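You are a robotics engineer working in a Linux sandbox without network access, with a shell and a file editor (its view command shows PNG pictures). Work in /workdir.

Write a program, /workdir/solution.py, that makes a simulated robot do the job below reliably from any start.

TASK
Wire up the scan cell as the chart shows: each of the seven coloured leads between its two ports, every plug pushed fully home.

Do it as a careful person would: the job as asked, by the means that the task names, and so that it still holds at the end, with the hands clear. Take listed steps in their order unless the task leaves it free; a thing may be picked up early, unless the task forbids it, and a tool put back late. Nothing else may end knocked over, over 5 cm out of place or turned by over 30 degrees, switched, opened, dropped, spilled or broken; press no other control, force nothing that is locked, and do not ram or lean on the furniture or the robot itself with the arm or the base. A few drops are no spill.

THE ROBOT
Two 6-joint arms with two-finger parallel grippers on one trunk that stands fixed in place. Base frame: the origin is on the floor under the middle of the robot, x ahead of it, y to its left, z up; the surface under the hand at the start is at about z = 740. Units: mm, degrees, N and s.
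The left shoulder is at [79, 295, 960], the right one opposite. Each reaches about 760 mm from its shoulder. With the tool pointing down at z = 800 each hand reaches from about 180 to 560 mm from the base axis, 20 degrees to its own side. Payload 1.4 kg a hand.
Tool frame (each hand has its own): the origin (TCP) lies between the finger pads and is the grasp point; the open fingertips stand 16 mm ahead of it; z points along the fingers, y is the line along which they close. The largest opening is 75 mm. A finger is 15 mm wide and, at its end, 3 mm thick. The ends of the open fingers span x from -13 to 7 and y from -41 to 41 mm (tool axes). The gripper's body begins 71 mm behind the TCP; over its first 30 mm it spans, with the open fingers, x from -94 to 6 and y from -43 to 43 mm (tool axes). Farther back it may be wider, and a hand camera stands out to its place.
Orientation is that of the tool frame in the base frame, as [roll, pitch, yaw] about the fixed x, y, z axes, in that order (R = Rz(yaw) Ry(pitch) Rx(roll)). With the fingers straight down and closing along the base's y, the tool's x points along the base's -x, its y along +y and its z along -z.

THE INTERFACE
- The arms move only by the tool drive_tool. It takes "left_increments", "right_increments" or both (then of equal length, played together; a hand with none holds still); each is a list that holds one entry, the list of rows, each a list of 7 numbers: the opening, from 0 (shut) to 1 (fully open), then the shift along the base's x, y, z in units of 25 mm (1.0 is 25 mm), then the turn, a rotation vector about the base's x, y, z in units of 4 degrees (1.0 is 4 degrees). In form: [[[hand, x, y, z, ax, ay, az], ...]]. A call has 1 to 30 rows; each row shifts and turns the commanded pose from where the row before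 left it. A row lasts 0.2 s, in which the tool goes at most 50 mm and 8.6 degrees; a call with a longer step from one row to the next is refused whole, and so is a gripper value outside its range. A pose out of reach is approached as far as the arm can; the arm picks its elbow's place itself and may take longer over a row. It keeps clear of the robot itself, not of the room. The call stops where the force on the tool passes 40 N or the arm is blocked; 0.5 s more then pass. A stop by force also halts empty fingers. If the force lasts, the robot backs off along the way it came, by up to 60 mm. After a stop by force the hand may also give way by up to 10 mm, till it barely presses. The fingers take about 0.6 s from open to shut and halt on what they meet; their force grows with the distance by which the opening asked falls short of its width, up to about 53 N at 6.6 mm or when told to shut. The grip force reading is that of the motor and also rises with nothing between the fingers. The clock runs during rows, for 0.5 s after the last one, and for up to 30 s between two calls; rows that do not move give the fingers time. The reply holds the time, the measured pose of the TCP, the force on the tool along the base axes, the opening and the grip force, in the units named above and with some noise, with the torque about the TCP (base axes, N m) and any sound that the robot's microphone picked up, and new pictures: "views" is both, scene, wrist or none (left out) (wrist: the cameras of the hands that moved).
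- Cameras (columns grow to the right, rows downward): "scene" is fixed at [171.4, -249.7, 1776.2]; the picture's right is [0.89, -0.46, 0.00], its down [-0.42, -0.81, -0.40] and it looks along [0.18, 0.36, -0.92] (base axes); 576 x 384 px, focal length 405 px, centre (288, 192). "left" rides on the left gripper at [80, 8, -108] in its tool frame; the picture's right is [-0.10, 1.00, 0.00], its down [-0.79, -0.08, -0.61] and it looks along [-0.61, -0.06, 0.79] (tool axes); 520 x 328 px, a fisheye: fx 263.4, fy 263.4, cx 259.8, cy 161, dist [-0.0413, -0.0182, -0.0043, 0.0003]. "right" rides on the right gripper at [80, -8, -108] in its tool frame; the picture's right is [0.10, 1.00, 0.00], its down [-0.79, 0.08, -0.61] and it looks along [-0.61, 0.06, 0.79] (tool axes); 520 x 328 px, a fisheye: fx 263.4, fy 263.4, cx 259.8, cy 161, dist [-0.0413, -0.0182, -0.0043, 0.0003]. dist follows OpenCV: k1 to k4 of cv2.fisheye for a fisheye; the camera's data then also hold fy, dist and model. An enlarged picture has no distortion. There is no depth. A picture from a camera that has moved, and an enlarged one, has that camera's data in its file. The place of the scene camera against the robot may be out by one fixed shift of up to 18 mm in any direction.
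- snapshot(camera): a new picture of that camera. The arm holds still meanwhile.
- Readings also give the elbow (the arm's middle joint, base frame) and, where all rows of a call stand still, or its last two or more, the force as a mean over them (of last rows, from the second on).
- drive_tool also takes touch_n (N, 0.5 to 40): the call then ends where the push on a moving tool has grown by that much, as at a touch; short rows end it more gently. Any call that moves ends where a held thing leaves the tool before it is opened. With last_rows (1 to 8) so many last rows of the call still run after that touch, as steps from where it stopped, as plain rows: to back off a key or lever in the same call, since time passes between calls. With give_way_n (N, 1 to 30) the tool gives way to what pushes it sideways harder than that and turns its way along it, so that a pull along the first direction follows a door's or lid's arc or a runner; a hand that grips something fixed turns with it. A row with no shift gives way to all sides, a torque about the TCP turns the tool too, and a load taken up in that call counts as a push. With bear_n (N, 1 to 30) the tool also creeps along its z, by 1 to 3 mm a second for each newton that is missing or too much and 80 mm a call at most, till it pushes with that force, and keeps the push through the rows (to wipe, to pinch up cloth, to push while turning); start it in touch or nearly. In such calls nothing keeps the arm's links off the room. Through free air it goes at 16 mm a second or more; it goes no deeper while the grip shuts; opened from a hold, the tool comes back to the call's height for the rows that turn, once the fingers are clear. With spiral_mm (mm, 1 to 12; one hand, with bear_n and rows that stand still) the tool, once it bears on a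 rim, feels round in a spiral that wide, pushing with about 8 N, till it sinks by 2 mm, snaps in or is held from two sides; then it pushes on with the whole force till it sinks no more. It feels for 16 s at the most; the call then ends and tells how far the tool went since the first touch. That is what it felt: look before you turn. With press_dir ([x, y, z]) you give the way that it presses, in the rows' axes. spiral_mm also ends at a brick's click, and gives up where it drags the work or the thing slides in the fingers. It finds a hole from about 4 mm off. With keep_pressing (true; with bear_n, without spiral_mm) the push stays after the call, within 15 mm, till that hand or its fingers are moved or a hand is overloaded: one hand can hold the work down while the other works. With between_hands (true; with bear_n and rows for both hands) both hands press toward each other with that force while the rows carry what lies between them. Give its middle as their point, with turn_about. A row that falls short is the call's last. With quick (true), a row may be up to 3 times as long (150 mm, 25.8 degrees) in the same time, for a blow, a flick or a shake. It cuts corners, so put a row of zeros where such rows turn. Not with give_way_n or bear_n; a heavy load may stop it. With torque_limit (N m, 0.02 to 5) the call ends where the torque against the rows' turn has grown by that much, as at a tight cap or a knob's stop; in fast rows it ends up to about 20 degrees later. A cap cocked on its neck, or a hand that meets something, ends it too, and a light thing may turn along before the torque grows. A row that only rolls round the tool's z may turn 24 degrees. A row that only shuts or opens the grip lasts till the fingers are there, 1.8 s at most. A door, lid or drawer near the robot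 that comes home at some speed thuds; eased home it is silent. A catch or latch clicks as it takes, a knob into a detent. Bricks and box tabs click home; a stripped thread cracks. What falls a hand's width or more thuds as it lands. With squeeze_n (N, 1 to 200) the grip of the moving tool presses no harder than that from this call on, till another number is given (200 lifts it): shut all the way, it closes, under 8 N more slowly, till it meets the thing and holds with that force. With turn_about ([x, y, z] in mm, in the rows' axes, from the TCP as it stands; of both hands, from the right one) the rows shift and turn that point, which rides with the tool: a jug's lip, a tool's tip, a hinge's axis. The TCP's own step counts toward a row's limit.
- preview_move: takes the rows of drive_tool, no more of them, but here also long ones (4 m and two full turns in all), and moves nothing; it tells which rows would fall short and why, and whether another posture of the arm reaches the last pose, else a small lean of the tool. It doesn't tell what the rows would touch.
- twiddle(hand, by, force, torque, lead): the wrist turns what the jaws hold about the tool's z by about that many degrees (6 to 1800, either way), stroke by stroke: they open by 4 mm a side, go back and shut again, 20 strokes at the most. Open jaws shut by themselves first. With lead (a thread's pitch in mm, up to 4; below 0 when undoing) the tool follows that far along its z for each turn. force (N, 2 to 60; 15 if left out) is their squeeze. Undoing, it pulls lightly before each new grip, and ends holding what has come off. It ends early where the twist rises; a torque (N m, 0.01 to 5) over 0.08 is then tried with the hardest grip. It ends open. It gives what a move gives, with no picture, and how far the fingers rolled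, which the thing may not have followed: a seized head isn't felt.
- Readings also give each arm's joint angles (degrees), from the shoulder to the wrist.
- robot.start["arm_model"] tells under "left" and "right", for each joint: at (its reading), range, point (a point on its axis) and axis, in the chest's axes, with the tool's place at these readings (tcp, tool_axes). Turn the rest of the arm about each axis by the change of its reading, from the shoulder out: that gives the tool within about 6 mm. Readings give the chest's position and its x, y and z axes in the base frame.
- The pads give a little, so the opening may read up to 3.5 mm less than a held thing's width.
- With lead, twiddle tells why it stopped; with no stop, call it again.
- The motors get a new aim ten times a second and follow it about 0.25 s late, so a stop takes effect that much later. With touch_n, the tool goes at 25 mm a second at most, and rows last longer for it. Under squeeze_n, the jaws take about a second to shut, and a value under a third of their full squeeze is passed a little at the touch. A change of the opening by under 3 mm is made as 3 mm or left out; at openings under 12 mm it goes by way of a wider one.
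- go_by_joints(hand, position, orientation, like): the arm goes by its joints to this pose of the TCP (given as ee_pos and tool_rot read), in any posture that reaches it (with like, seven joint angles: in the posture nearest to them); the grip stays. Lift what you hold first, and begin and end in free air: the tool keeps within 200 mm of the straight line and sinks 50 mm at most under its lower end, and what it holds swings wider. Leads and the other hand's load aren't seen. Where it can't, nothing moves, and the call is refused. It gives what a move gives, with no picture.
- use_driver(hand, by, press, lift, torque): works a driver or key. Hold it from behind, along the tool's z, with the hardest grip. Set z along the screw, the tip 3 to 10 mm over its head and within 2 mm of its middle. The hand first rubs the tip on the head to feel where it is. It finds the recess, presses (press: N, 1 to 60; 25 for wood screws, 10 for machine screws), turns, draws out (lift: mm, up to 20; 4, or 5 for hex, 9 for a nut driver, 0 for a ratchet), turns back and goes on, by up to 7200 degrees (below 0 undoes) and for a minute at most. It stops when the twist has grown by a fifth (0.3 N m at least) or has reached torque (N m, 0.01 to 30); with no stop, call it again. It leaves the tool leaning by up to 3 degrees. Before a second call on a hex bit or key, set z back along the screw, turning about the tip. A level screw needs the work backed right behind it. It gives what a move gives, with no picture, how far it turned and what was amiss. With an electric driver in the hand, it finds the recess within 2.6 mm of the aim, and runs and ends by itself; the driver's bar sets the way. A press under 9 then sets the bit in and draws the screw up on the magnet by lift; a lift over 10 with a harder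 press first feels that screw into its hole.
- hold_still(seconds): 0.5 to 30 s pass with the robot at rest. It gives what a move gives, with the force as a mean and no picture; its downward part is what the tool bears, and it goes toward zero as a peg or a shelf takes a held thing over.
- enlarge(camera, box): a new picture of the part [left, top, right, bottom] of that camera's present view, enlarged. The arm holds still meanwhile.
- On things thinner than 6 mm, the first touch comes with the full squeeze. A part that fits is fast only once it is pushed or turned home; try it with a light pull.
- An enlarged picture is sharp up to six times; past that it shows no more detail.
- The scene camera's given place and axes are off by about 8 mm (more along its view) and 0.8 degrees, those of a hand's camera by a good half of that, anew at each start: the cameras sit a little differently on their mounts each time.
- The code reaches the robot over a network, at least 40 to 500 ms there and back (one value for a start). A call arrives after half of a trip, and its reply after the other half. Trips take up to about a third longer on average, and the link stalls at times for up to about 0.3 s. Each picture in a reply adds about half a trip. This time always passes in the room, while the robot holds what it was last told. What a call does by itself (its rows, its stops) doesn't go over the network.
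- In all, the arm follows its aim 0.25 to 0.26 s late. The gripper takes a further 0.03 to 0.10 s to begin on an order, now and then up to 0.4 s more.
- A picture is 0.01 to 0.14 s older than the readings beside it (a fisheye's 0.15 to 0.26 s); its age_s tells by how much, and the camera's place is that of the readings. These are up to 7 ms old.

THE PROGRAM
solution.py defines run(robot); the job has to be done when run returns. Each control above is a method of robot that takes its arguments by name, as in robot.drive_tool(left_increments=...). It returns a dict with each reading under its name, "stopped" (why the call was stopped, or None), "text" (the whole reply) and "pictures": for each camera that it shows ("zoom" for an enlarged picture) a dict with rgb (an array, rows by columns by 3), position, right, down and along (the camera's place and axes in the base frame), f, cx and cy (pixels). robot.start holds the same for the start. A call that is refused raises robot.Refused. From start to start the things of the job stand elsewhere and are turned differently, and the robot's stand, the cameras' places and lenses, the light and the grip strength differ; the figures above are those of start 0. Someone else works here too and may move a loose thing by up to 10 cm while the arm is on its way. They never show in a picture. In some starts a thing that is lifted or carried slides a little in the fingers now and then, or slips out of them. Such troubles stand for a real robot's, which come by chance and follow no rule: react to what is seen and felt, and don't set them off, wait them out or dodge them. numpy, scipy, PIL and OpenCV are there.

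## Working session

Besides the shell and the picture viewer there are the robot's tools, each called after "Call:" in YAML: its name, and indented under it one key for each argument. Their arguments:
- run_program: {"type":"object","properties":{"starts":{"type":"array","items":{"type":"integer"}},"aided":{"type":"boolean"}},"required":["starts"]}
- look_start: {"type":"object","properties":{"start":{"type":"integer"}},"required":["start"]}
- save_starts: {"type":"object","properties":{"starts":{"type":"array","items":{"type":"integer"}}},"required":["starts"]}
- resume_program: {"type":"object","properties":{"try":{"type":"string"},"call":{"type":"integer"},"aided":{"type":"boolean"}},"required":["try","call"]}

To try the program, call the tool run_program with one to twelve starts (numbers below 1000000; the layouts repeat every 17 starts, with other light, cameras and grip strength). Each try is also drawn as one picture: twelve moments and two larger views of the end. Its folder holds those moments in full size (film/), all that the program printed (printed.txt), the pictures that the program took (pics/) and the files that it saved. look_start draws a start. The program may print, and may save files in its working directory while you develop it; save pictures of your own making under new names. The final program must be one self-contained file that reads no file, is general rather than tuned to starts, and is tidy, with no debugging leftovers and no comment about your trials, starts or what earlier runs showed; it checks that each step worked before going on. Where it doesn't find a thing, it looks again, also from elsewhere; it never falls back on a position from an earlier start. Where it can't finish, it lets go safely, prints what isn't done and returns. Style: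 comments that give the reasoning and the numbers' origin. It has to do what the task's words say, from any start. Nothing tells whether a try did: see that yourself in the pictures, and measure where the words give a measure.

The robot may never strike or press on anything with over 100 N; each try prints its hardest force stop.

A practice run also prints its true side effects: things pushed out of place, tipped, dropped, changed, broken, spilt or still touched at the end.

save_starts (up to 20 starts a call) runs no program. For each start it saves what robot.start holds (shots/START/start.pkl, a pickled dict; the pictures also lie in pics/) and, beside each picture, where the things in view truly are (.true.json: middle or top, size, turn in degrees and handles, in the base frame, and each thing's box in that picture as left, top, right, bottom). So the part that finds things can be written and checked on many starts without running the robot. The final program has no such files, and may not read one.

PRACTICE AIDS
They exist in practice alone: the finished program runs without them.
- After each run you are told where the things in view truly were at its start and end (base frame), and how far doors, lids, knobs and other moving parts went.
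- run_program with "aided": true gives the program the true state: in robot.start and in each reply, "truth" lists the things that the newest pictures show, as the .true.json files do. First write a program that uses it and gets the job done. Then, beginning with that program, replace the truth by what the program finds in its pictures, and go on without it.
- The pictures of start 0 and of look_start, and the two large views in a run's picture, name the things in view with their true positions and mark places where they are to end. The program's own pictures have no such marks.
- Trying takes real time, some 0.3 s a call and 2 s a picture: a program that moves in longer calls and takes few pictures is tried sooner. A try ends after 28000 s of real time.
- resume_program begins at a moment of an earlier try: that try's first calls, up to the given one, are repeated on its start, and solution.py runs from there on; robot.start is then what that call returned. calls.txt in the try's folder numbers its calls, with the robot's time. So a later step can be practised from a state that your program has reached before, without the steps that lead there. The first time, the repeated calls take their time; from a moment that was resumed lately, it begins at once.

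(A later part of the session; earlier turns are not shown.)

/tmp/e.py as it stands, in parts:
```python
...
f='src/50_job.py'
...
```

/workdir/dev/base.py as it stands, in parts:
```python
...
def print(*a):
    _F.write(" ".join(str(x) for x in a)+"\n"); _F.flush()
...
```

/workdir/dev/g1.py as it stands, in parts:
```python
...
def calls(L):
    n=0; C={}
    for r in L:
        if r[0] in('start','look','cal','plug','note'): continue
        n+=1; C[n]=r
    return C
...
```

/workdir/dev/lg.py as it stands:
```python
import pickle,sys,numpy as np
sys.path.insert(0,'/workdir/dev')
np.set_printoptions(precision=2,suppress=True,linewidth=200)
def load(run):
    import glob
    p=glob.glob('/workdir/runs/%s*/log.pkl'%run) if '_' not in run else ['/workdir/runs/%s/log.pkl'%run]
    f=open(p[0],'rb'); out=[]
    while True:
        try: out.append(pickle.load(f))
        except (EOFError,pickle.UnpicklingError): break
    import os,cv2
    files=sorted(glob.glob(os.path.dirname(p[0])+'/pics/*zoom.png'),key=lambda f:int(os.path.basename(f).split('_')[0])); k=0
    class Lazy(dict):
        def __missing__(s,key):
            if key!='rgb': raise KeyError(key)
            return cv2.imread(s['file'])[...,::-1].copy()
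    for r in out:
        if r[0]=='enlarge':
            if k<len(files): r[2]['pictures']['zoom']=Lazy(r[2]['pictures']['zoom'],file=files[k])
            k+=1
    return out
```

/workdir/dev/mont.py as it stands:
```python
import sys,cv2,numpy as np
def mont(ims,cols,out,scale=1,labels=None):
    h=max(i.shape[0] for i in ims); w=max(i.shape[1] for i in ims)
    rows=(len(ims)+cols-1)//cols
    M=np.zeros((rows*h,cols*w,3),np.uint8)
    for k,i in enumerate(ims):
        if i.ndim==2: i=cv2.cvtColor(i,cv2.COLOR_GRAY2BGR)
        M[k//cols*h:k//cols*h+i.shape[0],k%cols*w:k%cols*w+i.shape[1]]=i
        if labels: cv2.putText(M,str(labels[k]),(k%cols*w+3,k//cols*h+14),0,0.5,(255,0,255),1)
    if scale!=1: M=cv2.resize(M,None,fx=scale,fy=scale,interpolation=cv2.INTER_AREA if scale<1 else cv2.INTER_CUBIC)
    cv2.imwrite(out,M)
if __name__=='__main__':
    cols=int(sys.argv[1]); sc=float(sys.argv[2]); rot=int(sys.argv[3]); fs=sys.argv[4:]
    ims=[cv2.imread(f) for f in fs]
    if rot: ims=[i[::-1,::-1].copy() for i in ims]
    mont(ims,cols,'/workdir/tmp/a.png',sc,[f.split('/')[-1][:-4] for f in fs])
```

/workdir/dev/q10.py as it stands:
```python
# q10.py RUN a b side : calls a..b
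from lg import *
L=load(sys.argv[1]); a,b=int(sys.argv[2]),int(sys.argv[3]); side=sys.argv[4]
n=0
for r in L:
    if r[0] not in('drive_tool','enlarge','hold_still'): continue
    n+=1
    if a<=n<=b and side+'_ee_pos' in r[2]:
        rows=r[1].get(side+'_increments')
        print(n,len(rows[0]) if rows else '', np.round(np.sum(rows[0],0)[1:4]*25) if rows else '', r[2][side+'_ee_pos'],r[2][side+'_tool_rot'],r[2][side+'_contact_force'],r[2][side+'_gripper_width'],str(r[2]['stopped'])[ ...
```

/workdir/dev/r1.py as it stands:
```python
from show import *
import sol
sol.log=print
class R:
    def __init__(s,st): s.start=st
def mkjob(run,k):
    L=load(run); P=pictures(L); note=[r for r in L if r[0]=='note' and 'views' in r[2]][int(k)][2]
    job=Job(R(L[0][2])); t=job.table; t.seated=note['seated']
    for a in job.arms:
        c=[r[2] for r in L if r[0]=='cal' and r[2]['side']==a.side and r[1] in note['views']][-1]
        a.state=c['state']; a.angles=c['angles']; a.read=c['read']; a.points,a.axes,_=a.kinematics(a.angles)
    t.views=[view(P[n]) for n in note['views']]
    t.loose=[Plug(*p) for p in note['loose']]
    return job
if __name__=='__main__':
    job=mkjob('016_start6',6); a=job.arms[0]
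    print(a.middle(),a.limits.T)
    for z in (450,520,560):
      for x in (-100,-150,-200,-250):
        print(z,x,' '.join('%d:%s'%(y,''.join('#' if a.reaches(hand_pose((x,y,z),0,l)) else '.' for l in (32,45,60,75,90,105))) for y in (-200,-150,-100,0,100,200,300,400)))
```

View /workdir/tmp/a.png

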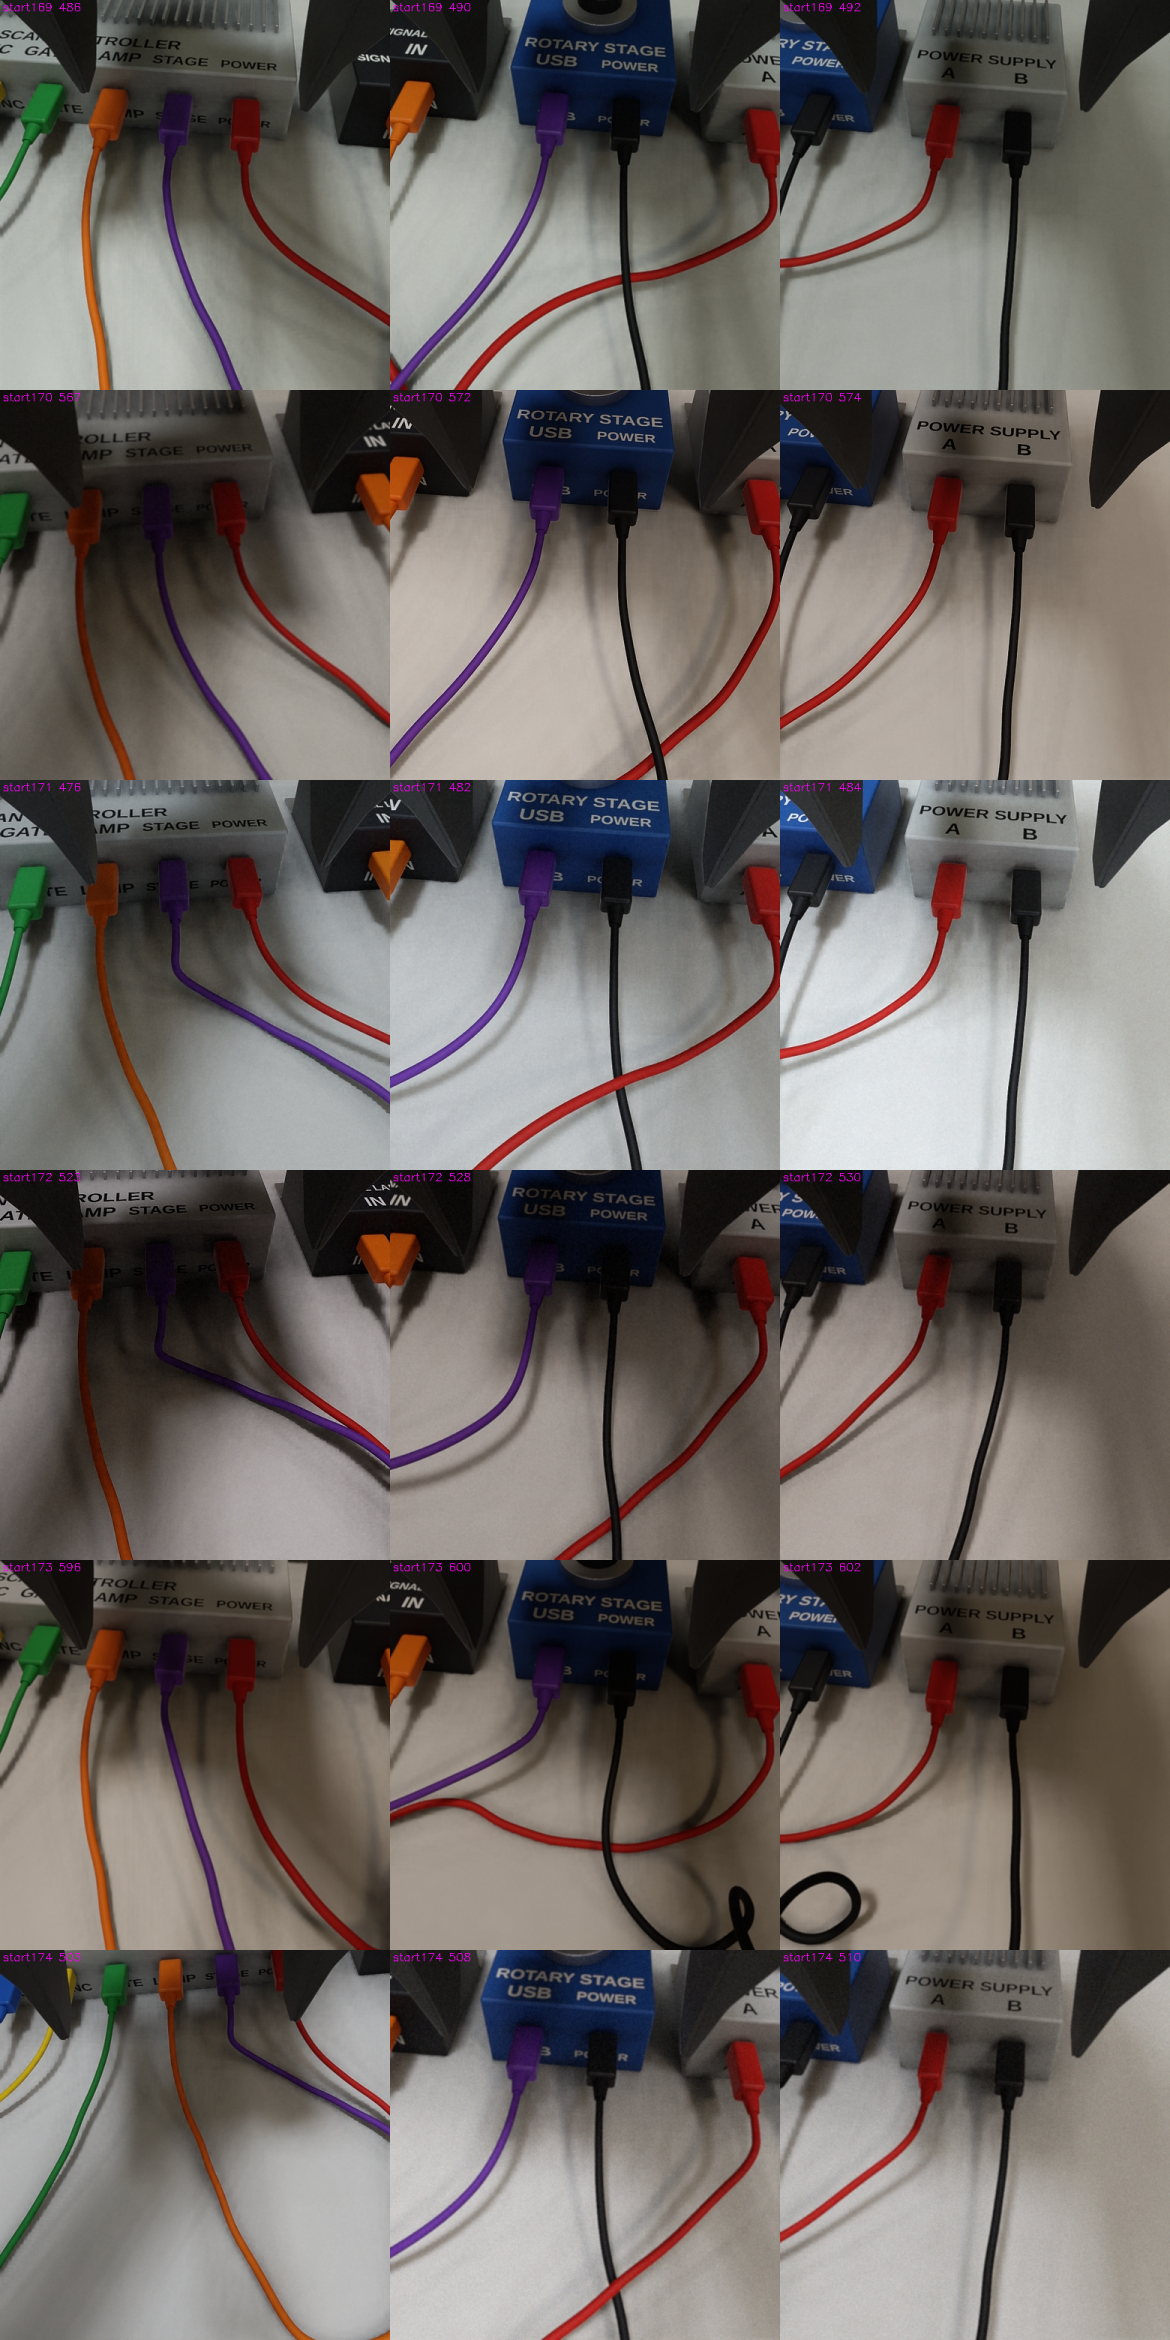

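View /workdir/tmp/b.png

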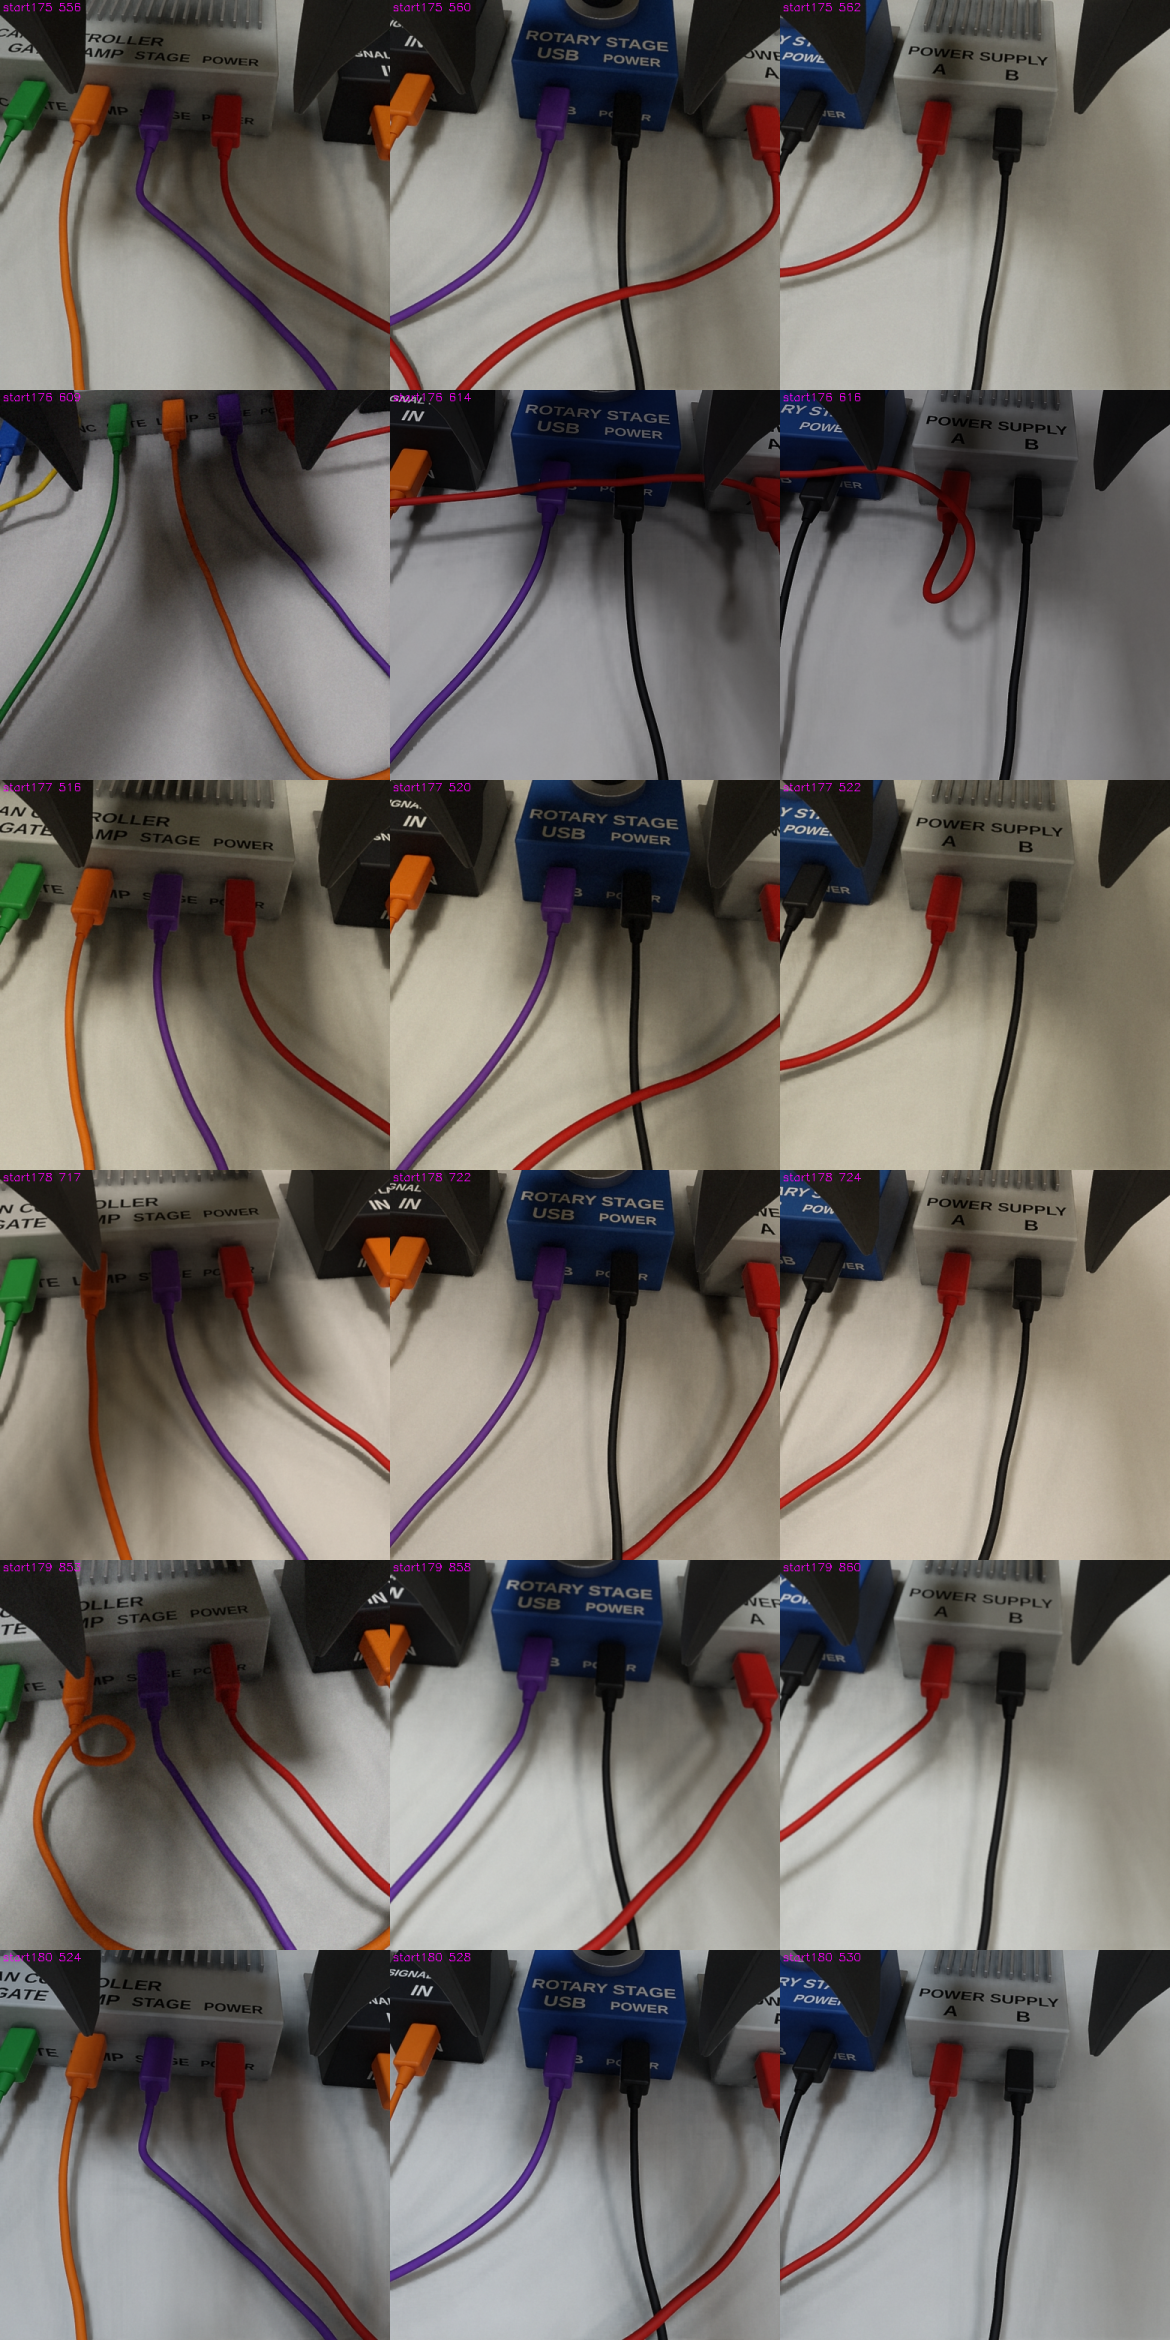

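View /workdir/runs/035_start176/film.png

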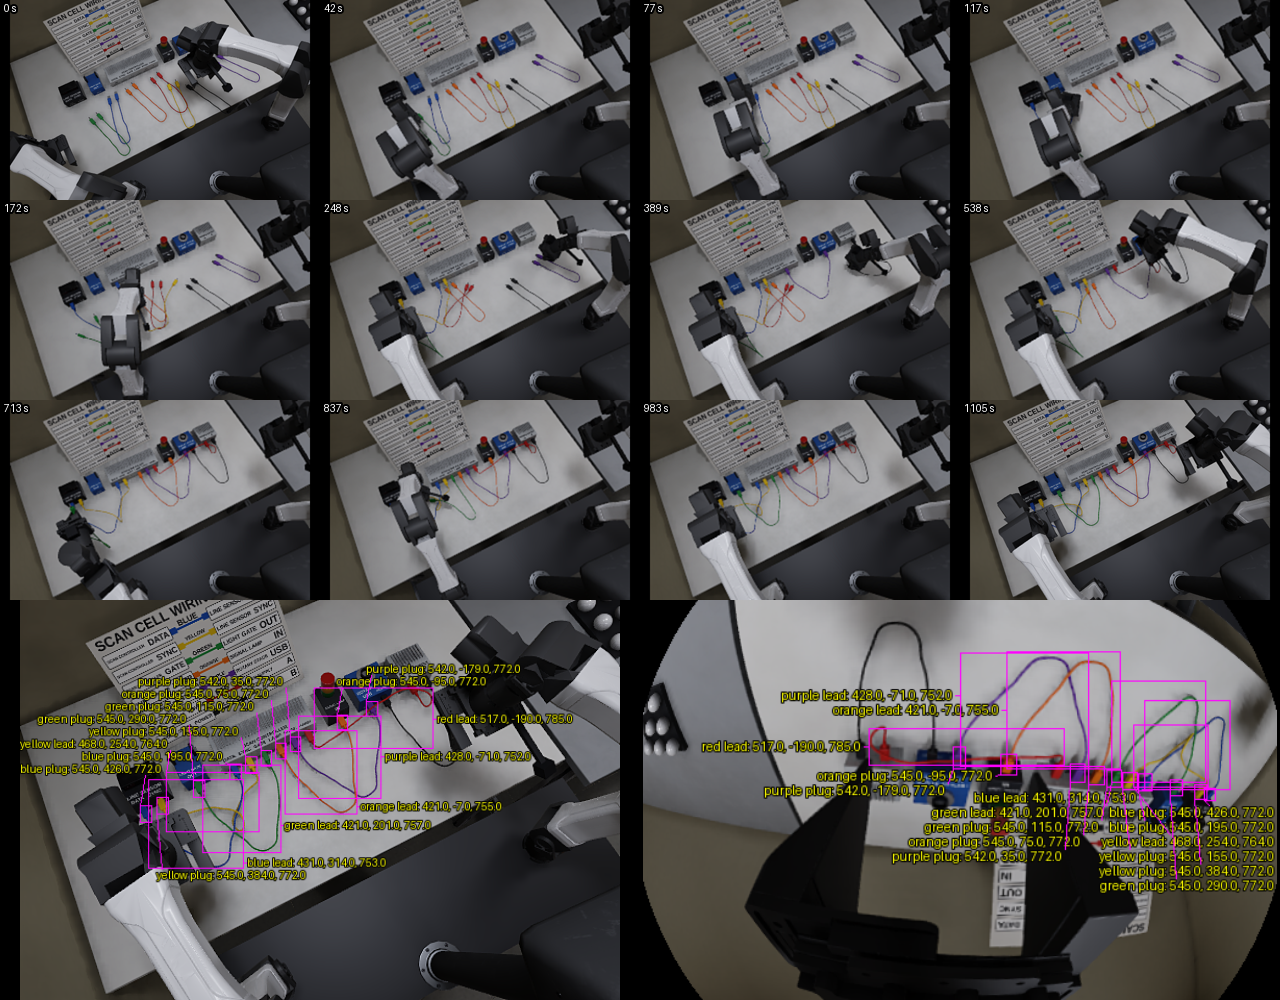

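```bash
cd /workdir/dev && tail -42 ../runs/034_start159/out.txt | cut -c1-200; python3 q10.py 034_start159 458 470 left
```

```text
432    hold 32 0 0.90 0.43 0 32
433    leg [-1.2 -0.0  0.0 -0.0  0.4 -0.2] [ 1.2 -0.2  1.1]
434    leg [ 1.0 -0.4  0.5 -0.1 -0.2  0.2] [0.2 0.1 1.8]
435    fix [ 1.1 -0.2  0.6 -0.1 -0.5  0.3] [ 0.3 -0.5  1.9]
436    gentle 15.80
438    ! stopped in row 10 (left hand): the arm was blocked; the commanded pose is now the measured one
438    AGAIN yellow 15.00 [-3.9 -0.3  1.7]
442      row right 0.88 0.88 754 tip moved [-0.5 -0.4 -0.3] [-0.2  0.0  0.1]
442    hold 32 0 0.65 0.18 0 32
443    leg [-1.7 -0.1  2.0 -0.0 -0.2 -0.5] [0.2 0.7 1.5]
444    leg [ 2.3 -1.1 -0.1  0.0 -0.3 -0.4] [-3.8 -2.8  1.7]
445    gentle 15.50
447    AGAIN red 14.80 [-5.4 -1.7  6.4]
450      row left 0.58 0.58 2628 tip moved [ 0.1 -0.0 -0.0] [-0.0  0.0  0.0]
451      row left 0.91 0.91 765 tip moved [-0.1  0.1  0.1] [ 0.0 -0.0  0.0]
452      row right 0.57 0.57 2665 tip moved [ 0.4  0.4 -0.3] [-0.0 -0.0  0.1]
453      row right 0.79 0.79 873 tip moved [-0.2  0.1  0.2] [-0.0 -0.0 -0.0]
453 SURVEY 14 
453 order
456      row left 0.98 0.98 743 tip moved [ 0.2 -0.9 -0.1] [-0.1 -0.0 -0.1]
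456 verify blue 0.97 [ 0.2 -0.2 -0.0  1.0 -0.1  0.1]
456 verify yellow 0.84 [ 0.2 -0.2  0.0 -2.3  0.6 -0.0]
458      row left 0.96 0.96 657 tip moved [-0.7 -0.9 -0.6] [-0.1  0.2 -0.2]
458 verify green 0.98 [ 0.1 -0.3 -0.0 89.8  1.3 -0.8]
460      row left 0.95 0.95 800 tip moved [ 0.1 -0.7  0.4] [-0.1 -0.0 -0.2]
460 verify blue 0.98 [ 0.2 -0.1 -0.0 -0.7  0.6 -0.1]
460 verify yellow 0.99 [ 0.2 -0.1  0.0 -3.3  0.5 -0.3]
462      row left 0.96 0.96 934 tip moved [-0.3 -0.4  0.3] [ 0.0  0.0 -0.2]
462 verify green 0.97 [ 0.2  0.2  0.0 90.4  1.3 -1.0]
462 verify orange 0.98 [-0.2  0.3  0.1  1.3 -0.0  0.2]
464      row left 0.88 0.88 237 tip moved [ 0.2 -1.0 -0.1] [-0.1 -0.1 -0.2]
464 verify purple 0.97 [ 0.6 -0.3  0.0 -0.2  1.2  1.3]
464 verify red 0.59 [ 0.1 -0.2  0.0  1.6 -0.2  0.0]
467      row right 0.93 0.93 612 tip moved [-0.1 -0.9 -0.3] [-0.1  0.1 -0.0]
467 verify orange 0.98 [ 0.4  0.1  0.0 -1.0  0.6 -0.5]
469      row right 0.98 0.98 657 tip moved [-0.6 -0.9 -1.0] [-0.1  0.2 -0.2]
469 verify purple 0.88 [0.4 0.2 0.0 1.2 0.8 0.2]
469 verify black 0.94 [ 0.5  0.0 -0.1 -1.1 -0.6 -0.2]
471      row right 0.82 0.82 540 tip moved [-0.5 -0.6 -0.8] [ 0.1  0.1 -0.1]
471 verify red 0.95 [ 0.1 -0.1 -0.0  3.9  0.3  1.3]
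471 verify black 0.99 [ 0.1 -0.2 -0.2 -1.4  0.5 -0.1]
472 cpu 98.99
459 5 [   2. -113.    3.] [494.8, 176.2, 874.3] [180.0, 8.3, 176.8] [-5.2, 1.6, -0.5] 74.8 None
461 4 [ -3. -79.  -3.] [491.1, 96.3, 871.8] [-179.8, 7.7, 177.1] [-6.2, 2.1, -0.9] 74.8 None
463 4 [-62. -43.  21.] [428.9, 54.0, 892.7] [173.7, 1.0, -178.8] [-5.2, 3.8, -0.3] 74.8 None
465 13 [-154.  286.  163.] [275.6, 344.6, 1053.5] [178.8, 13.4, 178.2] [0.9, -0.3, -1.2] 74.8 None
466   [275.6, 344.5, 1053.7] [178.8, 13.4, 178.1] [-0.3, 0.9, -0.3] 74.8 None
468   [275.6, 344.4, 1053.8] [178.9, 13.5, 178.1] [0.5, -0.7, -0.1] 74.8 None
470   [275.6, 344.4, 1053.9] [178.9, 13.5, 178.1] [0.5, -1.0, -1.6] 74.8 None
```

```bash
cd /workdir && tail -24 runs/035_start174/calls.txt | tr '\n' ';'; echo; tail -24 runs/035_start170/calls.txt | tr '\n' ';'; echo; ls runs/035_start174/pics | tail -20 | tr '\n' ' '; cat runs/035_start174/pics/503_zoom.json; cat runs/035_start170/pics/567_zoom.json
```

```text
435 943.3 s drive_tool;436 943.6 s enlarge;437 944.1 s enlarge;438 944.6 s enlarge;439 945.1 s enlarge;440 947.8 s drive_tool;441 950.6 s drive_tool;442 950.9 s enlarge;443 953.1 s drive_tool;444 953.3 s enlarge;445 955.4 s drive_tool;446 955.7 s enlarge;447 957.9 s drive_tool;448 958.1 s enlarge;449 960.1 s drive_tool;450 960.4 s enlarge;451 964.2 s drive_tool;452 967.4 s drive_tool;453 967.7 s enlarge;454 969.8 s drive_tool;455 970.0 s enlarge;456 972.2 s drive_tool;457 972.5 s enlarge;458 976.0 s drive_tool;
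498 974.5 s drive_tool;499 974.7 s enlarge;500 975.0 s enlarge;501 975.3 s enlarge;502 975.6 s enlarge;503 977.9 s drive_tool;504 980.5 s drive_tool;505 980.7 s enlarge;506 982.6 s drive_tool;507 982.7 s enlarge;508 984.6 s drive_tool;509 984.7 s enlarge;510 986.7 s drive_tool;511 986.8 s enlarge;512 988.6 s drive_tool;513 988.7 s enlarge;514 992.5 s drive_tool;515 995.5 s drive_tool;516 995.7 s enlarge;517 997.5 s drive_tool;518 997.6 s enlarge;519 999.8 s drive_tool;520 999.9 s enlarge;521 1003.1 s drive_tool;
491_zoom.json 491_zoom.png 492_zoom.json 492_zoom.png 495_zoom.json 495_zoom.png 497_zoom.json 497_zoom.png 499_zoom.json 499_zoom.png 501_zoom.json 501_zoom.png 503_zoom.json 503_zoom.png 506_zoom.json 506_zoom.png 508_zoom.json 508_zoom.png 510_zoom.json 510_zoom.png {"position": [344.9, 49.0, 998.7], "right": [0.1212, 0.9841, 0.1296], "down": [0.7551, -0.1761, 0.6315], "along": [0.6444, 0.0212, -0.7645], "f": 565.9, "cx": 259.2, "cy": 455.1, "age_s": 0.23}{"position": [382.1, 26.0, 959.2], "right": [0.0844, 0.9962, -0.0222], "down": [0.6284, -0.036, 0.777], "along": [0.7733, -0.0795, -0.6291], "f": 565.9, "cx": 259.2, "cy": 455.1, "age_s": 0.166}
```

```bash
cd /workdir/dev && cat r3.py | head -40; ls ../shots | head; python3 - <<'P'
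import re
L=[l.split() for l in open('/workdir/runs/035_start178/calls.txt')]
L=[(int(a[0]),float(a[1]),a[3]) for a in L if a and a[0].isdigit()]
s='';prev=0;i=0
while i<len(L):
    if i+3<len(L) and all(L[i+k][2]=='enlarge' for k in range(4)):
        print(s); s=f'{L[i+3][0]} t={L[i+3][1]:.0f}: '; prev=L[i+3][1]; i+=4; continue
    n,t,k=L[i]; s+=('E ' if k=='enlarge' else f'{t-prev:.1f} '); prev=t; i+=1
print(s)
P
```

```text
from r1 import *
import time
out=[]
sol.log=lambda *a: out.append(' '.join(str(np.round(x).astype(int)) if isinstance(x,np.ndarray) else str(x).strip() for x in a))
for arg in sys.argv[1:]:
  run,ks=arg.split(':')
  for k in ks.split(','):
    job=mkjob(run,k); job.take=lambda *a:False; job.tow=lambda *a:out.append('tow'); out.clear(); t=time.time()
    order=choose_order(job.table,lambda c:0); job.step(order)
    print(run[9:],k,''.join(c[:3]+' ' for c in order),'|',' | '.join(out),'| lift',None if job.lift is None else job.lift.round(),'%.1fs'%(time.time()-t))
0
1
10
11
12
13
14
15
16
2
2.1 E 4.0 E E 3.7 2.8 E 4.1 E E 3.5 
16 t=35: 11.1 2.6 E 2.7 1.5 1.6 1.2 2.6 1.3 2.5 E 2.2 1.6 1.4 1.6 4.8 2.6 
37 t=80: 9.9 2.8 E 3.4 1.6 1.4 2.3 1.4 2.5 E 7.4 5.8 E 3.8 E 2.6 2.1 3.3 1.5 5.0 2.6 
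62 t=144: 6.6 2.8 E 3.3 1.5 2.2 2.4 1.3 2.2 E 3.4 E 3.8 E 2.7 1.9 3.5 2.2 5.0 2.5 
86 t=196: 6.0 3.5 E 2.8 1.7 2.5 1.4 2.1 6.2 E 3.8 E 2.7 2.0 3.7 1.5 5.2 2.6 
108 t=248: 5.1 3.4 E 2.7 1.7 1.2 3.0 1.4 2.2 7.0 6.9 3.1 E 4.0 E 2.7 1.9 3.0 2.8 1.9 4.8 2.5 
134 t=314: 6.1 E 2.7 1.6 2.4 1.8 2.2 3.2 1.4 1.5 1.7 4.5 
150 t=346: 6.7 E 2.7 1.6 1.1 2.6 1.4 2.2 6.6 6.8 6.9 7.0 2.9 3.8 E 4.0 E 2.6 2.0 3.2 1.5 4.8 
176 t=421: 5.5 E 2.7 1.7 1.2 2.6 1.3 2.1 4.0 E 4.0 E 2.7 2.0 3.3 1.6 5.3 
197 t=465: 5.3 E 3.0 1.7 1.2 2.5 1.4 2.2 E 7.5 6.9 2.4 E 3.8 E 2.8 2.0 3.1 1.5 5.3 
221 t=522: 5.4 E 2.6 1.6 2.5 1.8 2.2 4.6 E 4.0 E 2.7 2.0 3.0 1.5 4.8 
241 t=565: 5.5 E 2.8 1.8 2.5 1.9 2.2 6.5 6.8 7.0 4.1 5.7 E 3.8 E 2.7 2.0 3.2 1.6 4.8 
265 t=634: 4.5 E 2.5 1.6 1.8 1.4 2.5 1.4 2.5 E 4.2 E 3.8 E 2.7 2.0 3.2 1.5 5.0 
288 t=680: 4.8 3.1 E 3.2 1.5 2.0 1.2 2.5 1.4 2.1 E 1.8 1.6 1.4 4.8 2.5 
308 t=717: 5.1 3.1 E 2.9 1.8 1.8 2.5 2.6 1.6 1.3 4.0 2.9 2.7 2.6 
326 t=756: 5.1 3.2 E 2.7 1.9 1.3 1.4 2.4 1.3 2.1 E 3.8 2.8 2.0 1.4 1.5 1.6 1.4 4.5 2.6 
350 t=802: 6.1 2.9 E 3.0 1.7 1.2 3.3 1.3 2.6 E 4.5 1.5 1.6 1.6 5.1 2.6 
370 t=845: 6.6 4.7 E 3.1 1.9 1.1 2.4 1.3 2.2 5.9 E 3.9 E 2.7 2.0 3.3 1.6 5.0 2.6 
393 t=900: 6.2 3.2 E 2.6 1.5 1.2 2.5 1.4 2.2 3.4 1.5 1.4 1.5 5.0 2.6 
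412 t=939: 6.1 3.1 E 2.6 1.6 2.4 1.3 2.2 2.8 1.6 1.4 1.8 5.0 2.6 
430 t=977: 5.6 3.2 E 2.6 1.8 2.5 1.4 2.1 6.5 6.9 6.9 7.0 3.5 3.6 E 4.0 E 2.6 2.0 3.0 2.5 1.6 4.7 2.6 
458 t=1058: 4.9 3.0 E 2.4 1.7 1.3 1.2 3.1 1.3 2.8 E 6.7 E 3.8 E 2.7 2.1 3.6 1.5 5.2 2.6 
483 t=1112: 5.8 3.2 E 3.1 1.8 1.2 2.6 1.4 2.1 2.8 1.6 1.5 1.6 5.0 2.6 
502 t=1152: 6.9 E 3.1 1.8 2.3 1.9 2.2 5.9 6.8 7.1 6.9 4.0 3.6 E 4.0 E 2.7 1.9 3.6 1.5 4.8 
527 t=1227: 3.7 3.5 E 3.3 1.6 1.1 2.4 1.6 1.5 2.2 1.4 2.5 E 4.3 E 3.8 E 2.7 2.0 3.5 2.0 5.4 2.5 
554 t=1283: 3.1 2.9 E 2.5 E 2.4 E 2.5 E 2.3 E 4.3 3.4 E 2.4 E 2.8 E 3.7 3.2 E 2.7 1.6 1.5 1.3 2.5 1.4 2.6 1.6 4.7 3.5 E 2.4 1.8 1.1 2.1 1.9 3.4 2.2 5.2 3.5 E 2.5 1.7 2.4 1.3 3.0 1.4 5.5 2.5 
608 t=1393: 3.1 3.0 E 2.5 E 2.4 E 2.4 E 2.3 E 4.3 3.4 E 2.4 E 2.9 E 3.8 3.2 E 2.7 1.6 1.6 1.4 1.2 2.4 1.3 2.7 2.0 4.8 2.5 
644 t=1460: 3.1 2.9 E 2.6 E 2.4 E 2.5 E 2.3 E 4.3 3.5 E 2.4 E 2.8 E 3.7 2.0 
```

View /workdir/runs/035_start178/film.png

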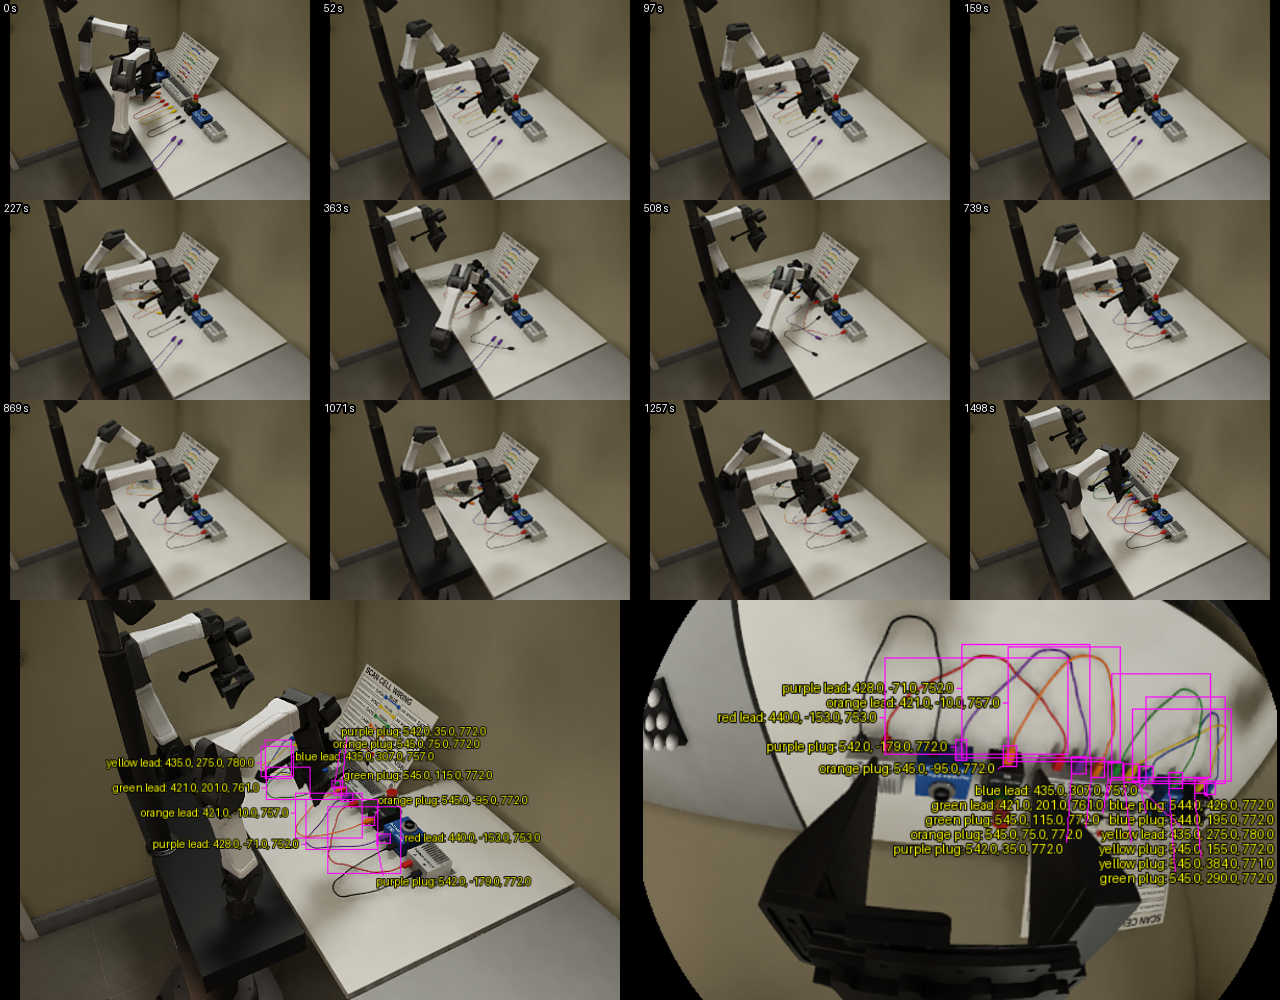

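```bash
cd /workdir/dev && python3 - <<'P'
import glob,cv2,json,numpy as np
from mont import mont
r='035_start178'
L=[l.split() for l in open(f'/workdir/runs/{r}/calls.txt')]
en=[int(a[0]) for a in L if a and a[0].isdigit() and a[3]=='enlarge']
fs=sorted(glob.glob(f'/workdir/runs/{r}/pics/*_zoom.png'),key=lambda f:int(f.split('/')[-1].split('_')[0]))
print(len(en),len(fs))
m=dict(zip(en,fs))
want=[c for c in en if 285<=c<=350]
print(want)
sel=[285,286,291,299,305,306,311,323,324,329,337,347]
ims=[cv2.imread(m[c])[::-1,::-1].copy() for c in sel if c in m]
mont(ims,4,'/workdir/tmp/a.png',0.8,[str(c) for c in sel if c in m])
P
```

```text
206 206
[285, 286, 287, 288, 291, 299, 305, 306, 307, 308, 311, 323, 324, 325, 326, 329, 337, 347, 348, 349, 350]
```

View /workdir/tmp/a.png

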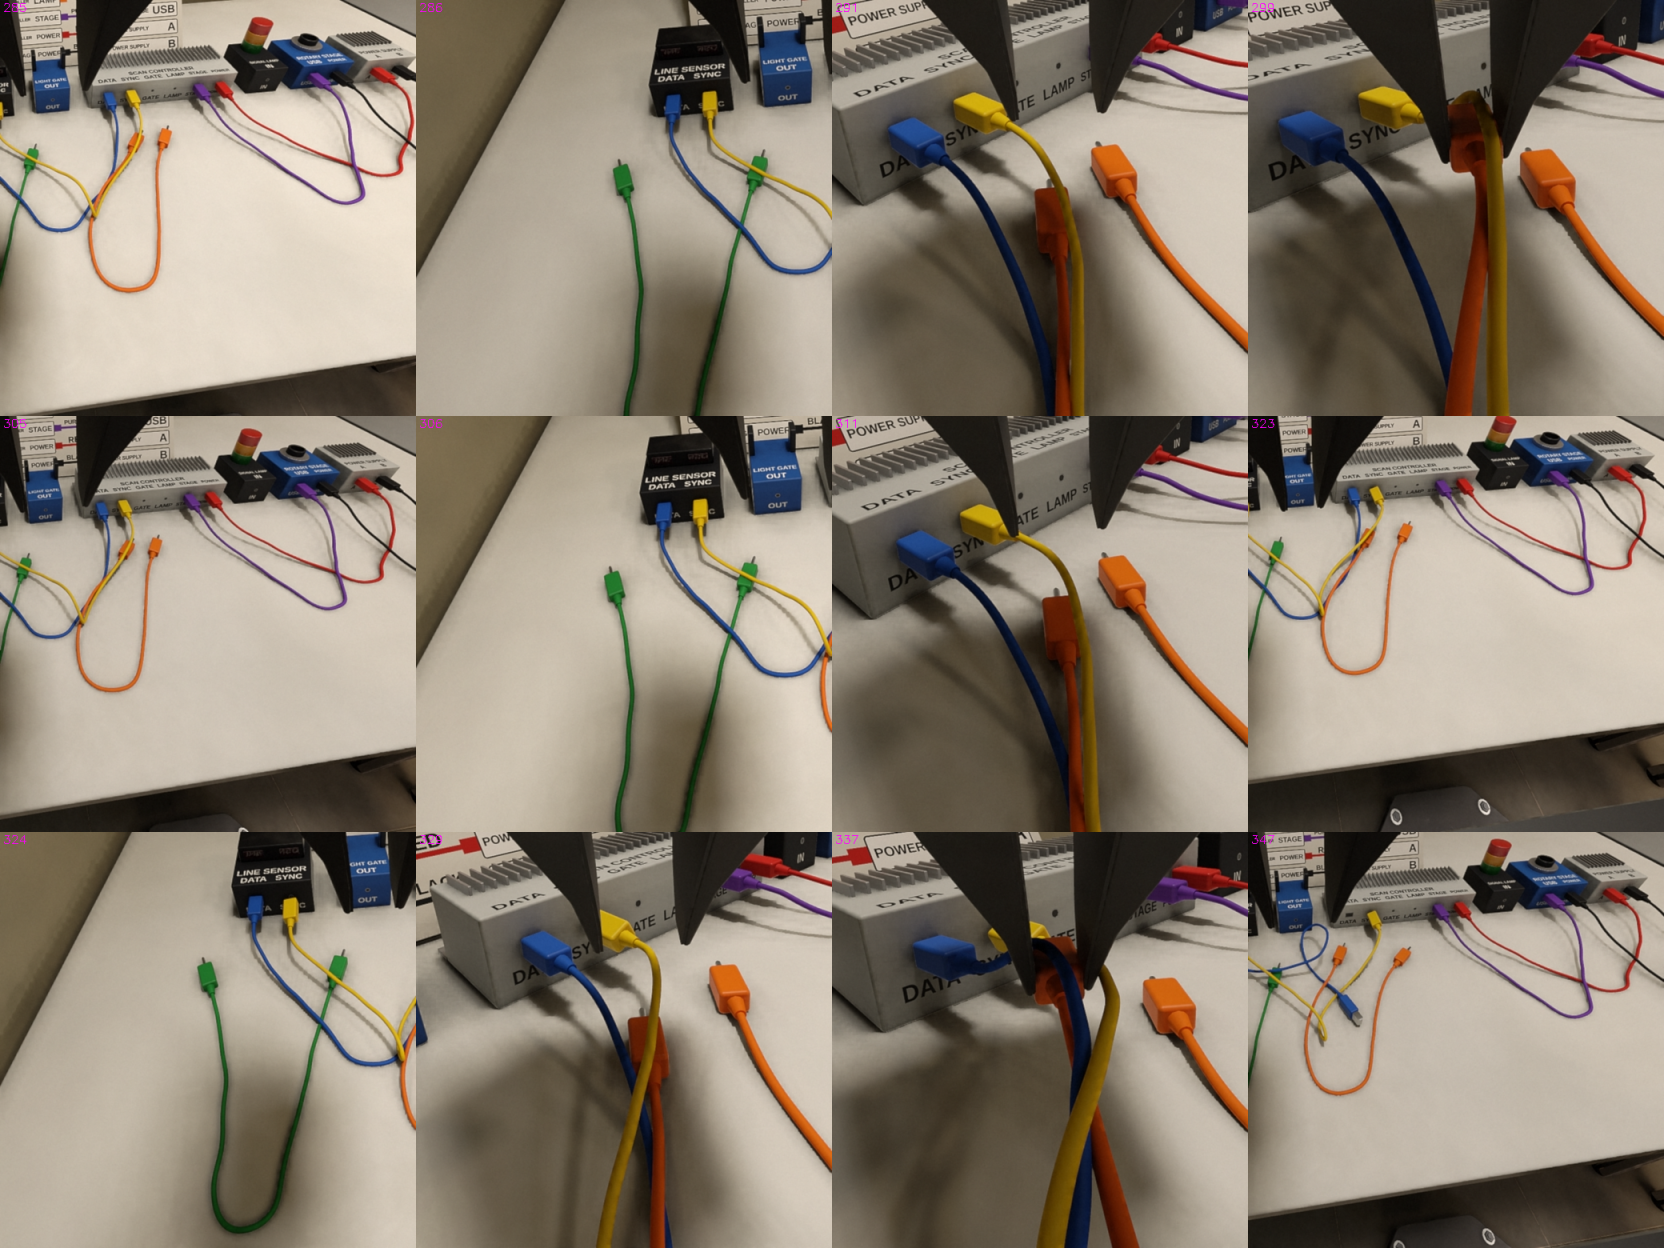

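```bash
cd /workdir && cat > solution.py <<'P'
def run(robot):
    print(robot.start["text"])
    robot.snapshot(camera="left")
    robot.snapshot(camera="right")
P
```

```text
(no output)
```

Call:
resume_program:
  try: "035_start178"
  call: 319

```text
start 178: the program ran to its end; ended at 746 s after 2 calls; force stops 2, the hardest at 65 N; side effects: yellow lead is still touched; picture: runs/036_start178/film.png
truly, at the start (base frame, mm): blue lead middle [284.0, 209.0, 743.0]; blue plug middle [401.0, 270.0, 746.0], turned -72.0 degrees; blue plug middle [414.0, 230.0, 746.0], turned -72.0 degrees; yellow lead middle [370.0, -33.0, 743.0]; yellow plug middle [500.0, -6.0, 746.0], turned -88.0 degrees; yellow plug middle [502.0, -48.0, 746.0], turned -88.0 degrees; green lead middle [309.0, 312.0, 743.0]; green plug middle [418.0, 387.0, 746.0], turned -64.0 degrees; green plug middle [436.0, 349.0, 746.0], turned -64.0 degrees; orange lead middle [382.0, 212.0, 747.0]; orange plug middle [501.0, 157.0, 746.0], turned -125.0 degrees; orange plug middle [477.0, 122.0, 746.0], turned -125.0 degrees; purple lead middle [277.0, -322.0, 743.0]; purple plug middle [382.0, -245.0, 746.0], turned -63.0 degrees; purple plug middle [401.0, -283.0, 746.0], turned -63.0 degrees; red lead middle [357.0, 34.0, 743.0]
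truly, at the end (base frame, mm): blue lead middle [430.0, 306.0, 751.0]; blue plug middle [544.0, 426.0, 772.0], turned -90.0 degrees; blue plug middle [544.0, 195.0, 771.0], turned -90.0 degrees; yellow lead middle [460.0, 279.0, 848.0]; yellow plug middle [543.0, 157.0, 774.0], turned -94.0 degrees; yellow plug middle [542.0, 382.0, 775.0], turned -86.0 degrees; green lead middle [341.0, 410.0, 743.0]; green plug middle [471.0, 477.0, 746.0], turned -70.0 degrees; green plug middle [464.0, 334.0, 746.0], turned -110.0 degrees; orange lead middle [367.0, 224.0, 745.0]; orange plug middle [473.0, 187.0, 746.0], turned -127.0 degrees; orange plug middle [476.0, 124.0, 746.0], turned -129.0 degrees; purple lead middle [427.0, -72.0, 753.0]; purple plug middle [542.0, 35.0, 772.0], turned -90.0 degrees; purple plug middle [542.0, -179.0, 772.0], turned -90.0 degrees; red lead middle [440.0, -153.0, 753.0]
time_s: 744.4
left_ee_pos: [411.4, 287.5, 926.6]
left_tool_rot: [172.6, 25.1, 153.5]
left_contact_force: [5.0, 0.2, -6.5]
left_torque: [-0.11, -0.01, -0.08]
left_gripper_width: 13.8
left_grip_force: 0.8
left_joint angles: [3.3, 4.0, 0.0, 114.0, 36.1, 87.3, -20.9]
left_elbow: [98.9, 297.9, 1222.9]
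right_ee_pos: [284.4, -342.6, 1063.0]
right_tool_rot: [-179.7, 17.2, 175.4]
right_contact_force: [0.6, -0.1, 0.6]
right_torque: [-0.01, -0.04, 0.0]
right_gripper_width: 25.9
right_grip_force: 0.0
right_joint angles: [-10.7, -12.4, 0.0, 95.8, 79.5, 88.5, -5.8]
right_elbow: [23.8, -293.0, 1218.0]
left joints allow a turn about the tool's z of: [100.0, -140.0]
chest position: [0.3, 0.1, 960.0]
chest axes: [[1.0, 0.0, -0.0003], [0.0, 1.0, -0.0001], [0.0003, 0.0001, 1.0]]
stops so far: 3, the hardest at 65 N
stopped in row 11 (left hand): the force on the tool passed its limit at 65 N (the readings are from after the stop); the commanded pose is now the measured one
```

```bash
cd /workdir && cp old/solution_v11.py solution.py; ls runs/036_start178/pics runs/036_start178/film; cd dev; python3 - <<'P'
import glob,cv2
from mont import mont
fs=sorted(glob.glob('/workdir/runs/036_start178/pics/*.png'))[-2:]
ims=[cv2.imread(f)[::-1,::-1].copy() for f in fs]
mont(ims,1,'/workdir/tmp/a.png',2.4,[f.split('/')[-1] for f in fs])
P
```

```text
runs/036_start178/film:
00_0s.png
01_24s.png
02_65s.png
03_97s.png
04_127s.png
05_178s.png
06_227s.png
07_325s.png
08_407s.png
09_508s.png
10_702s.png
11_746s.png

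runs/036_start178/pics:
370_left.json
370_left.png
371_right.json
371_right.png
```

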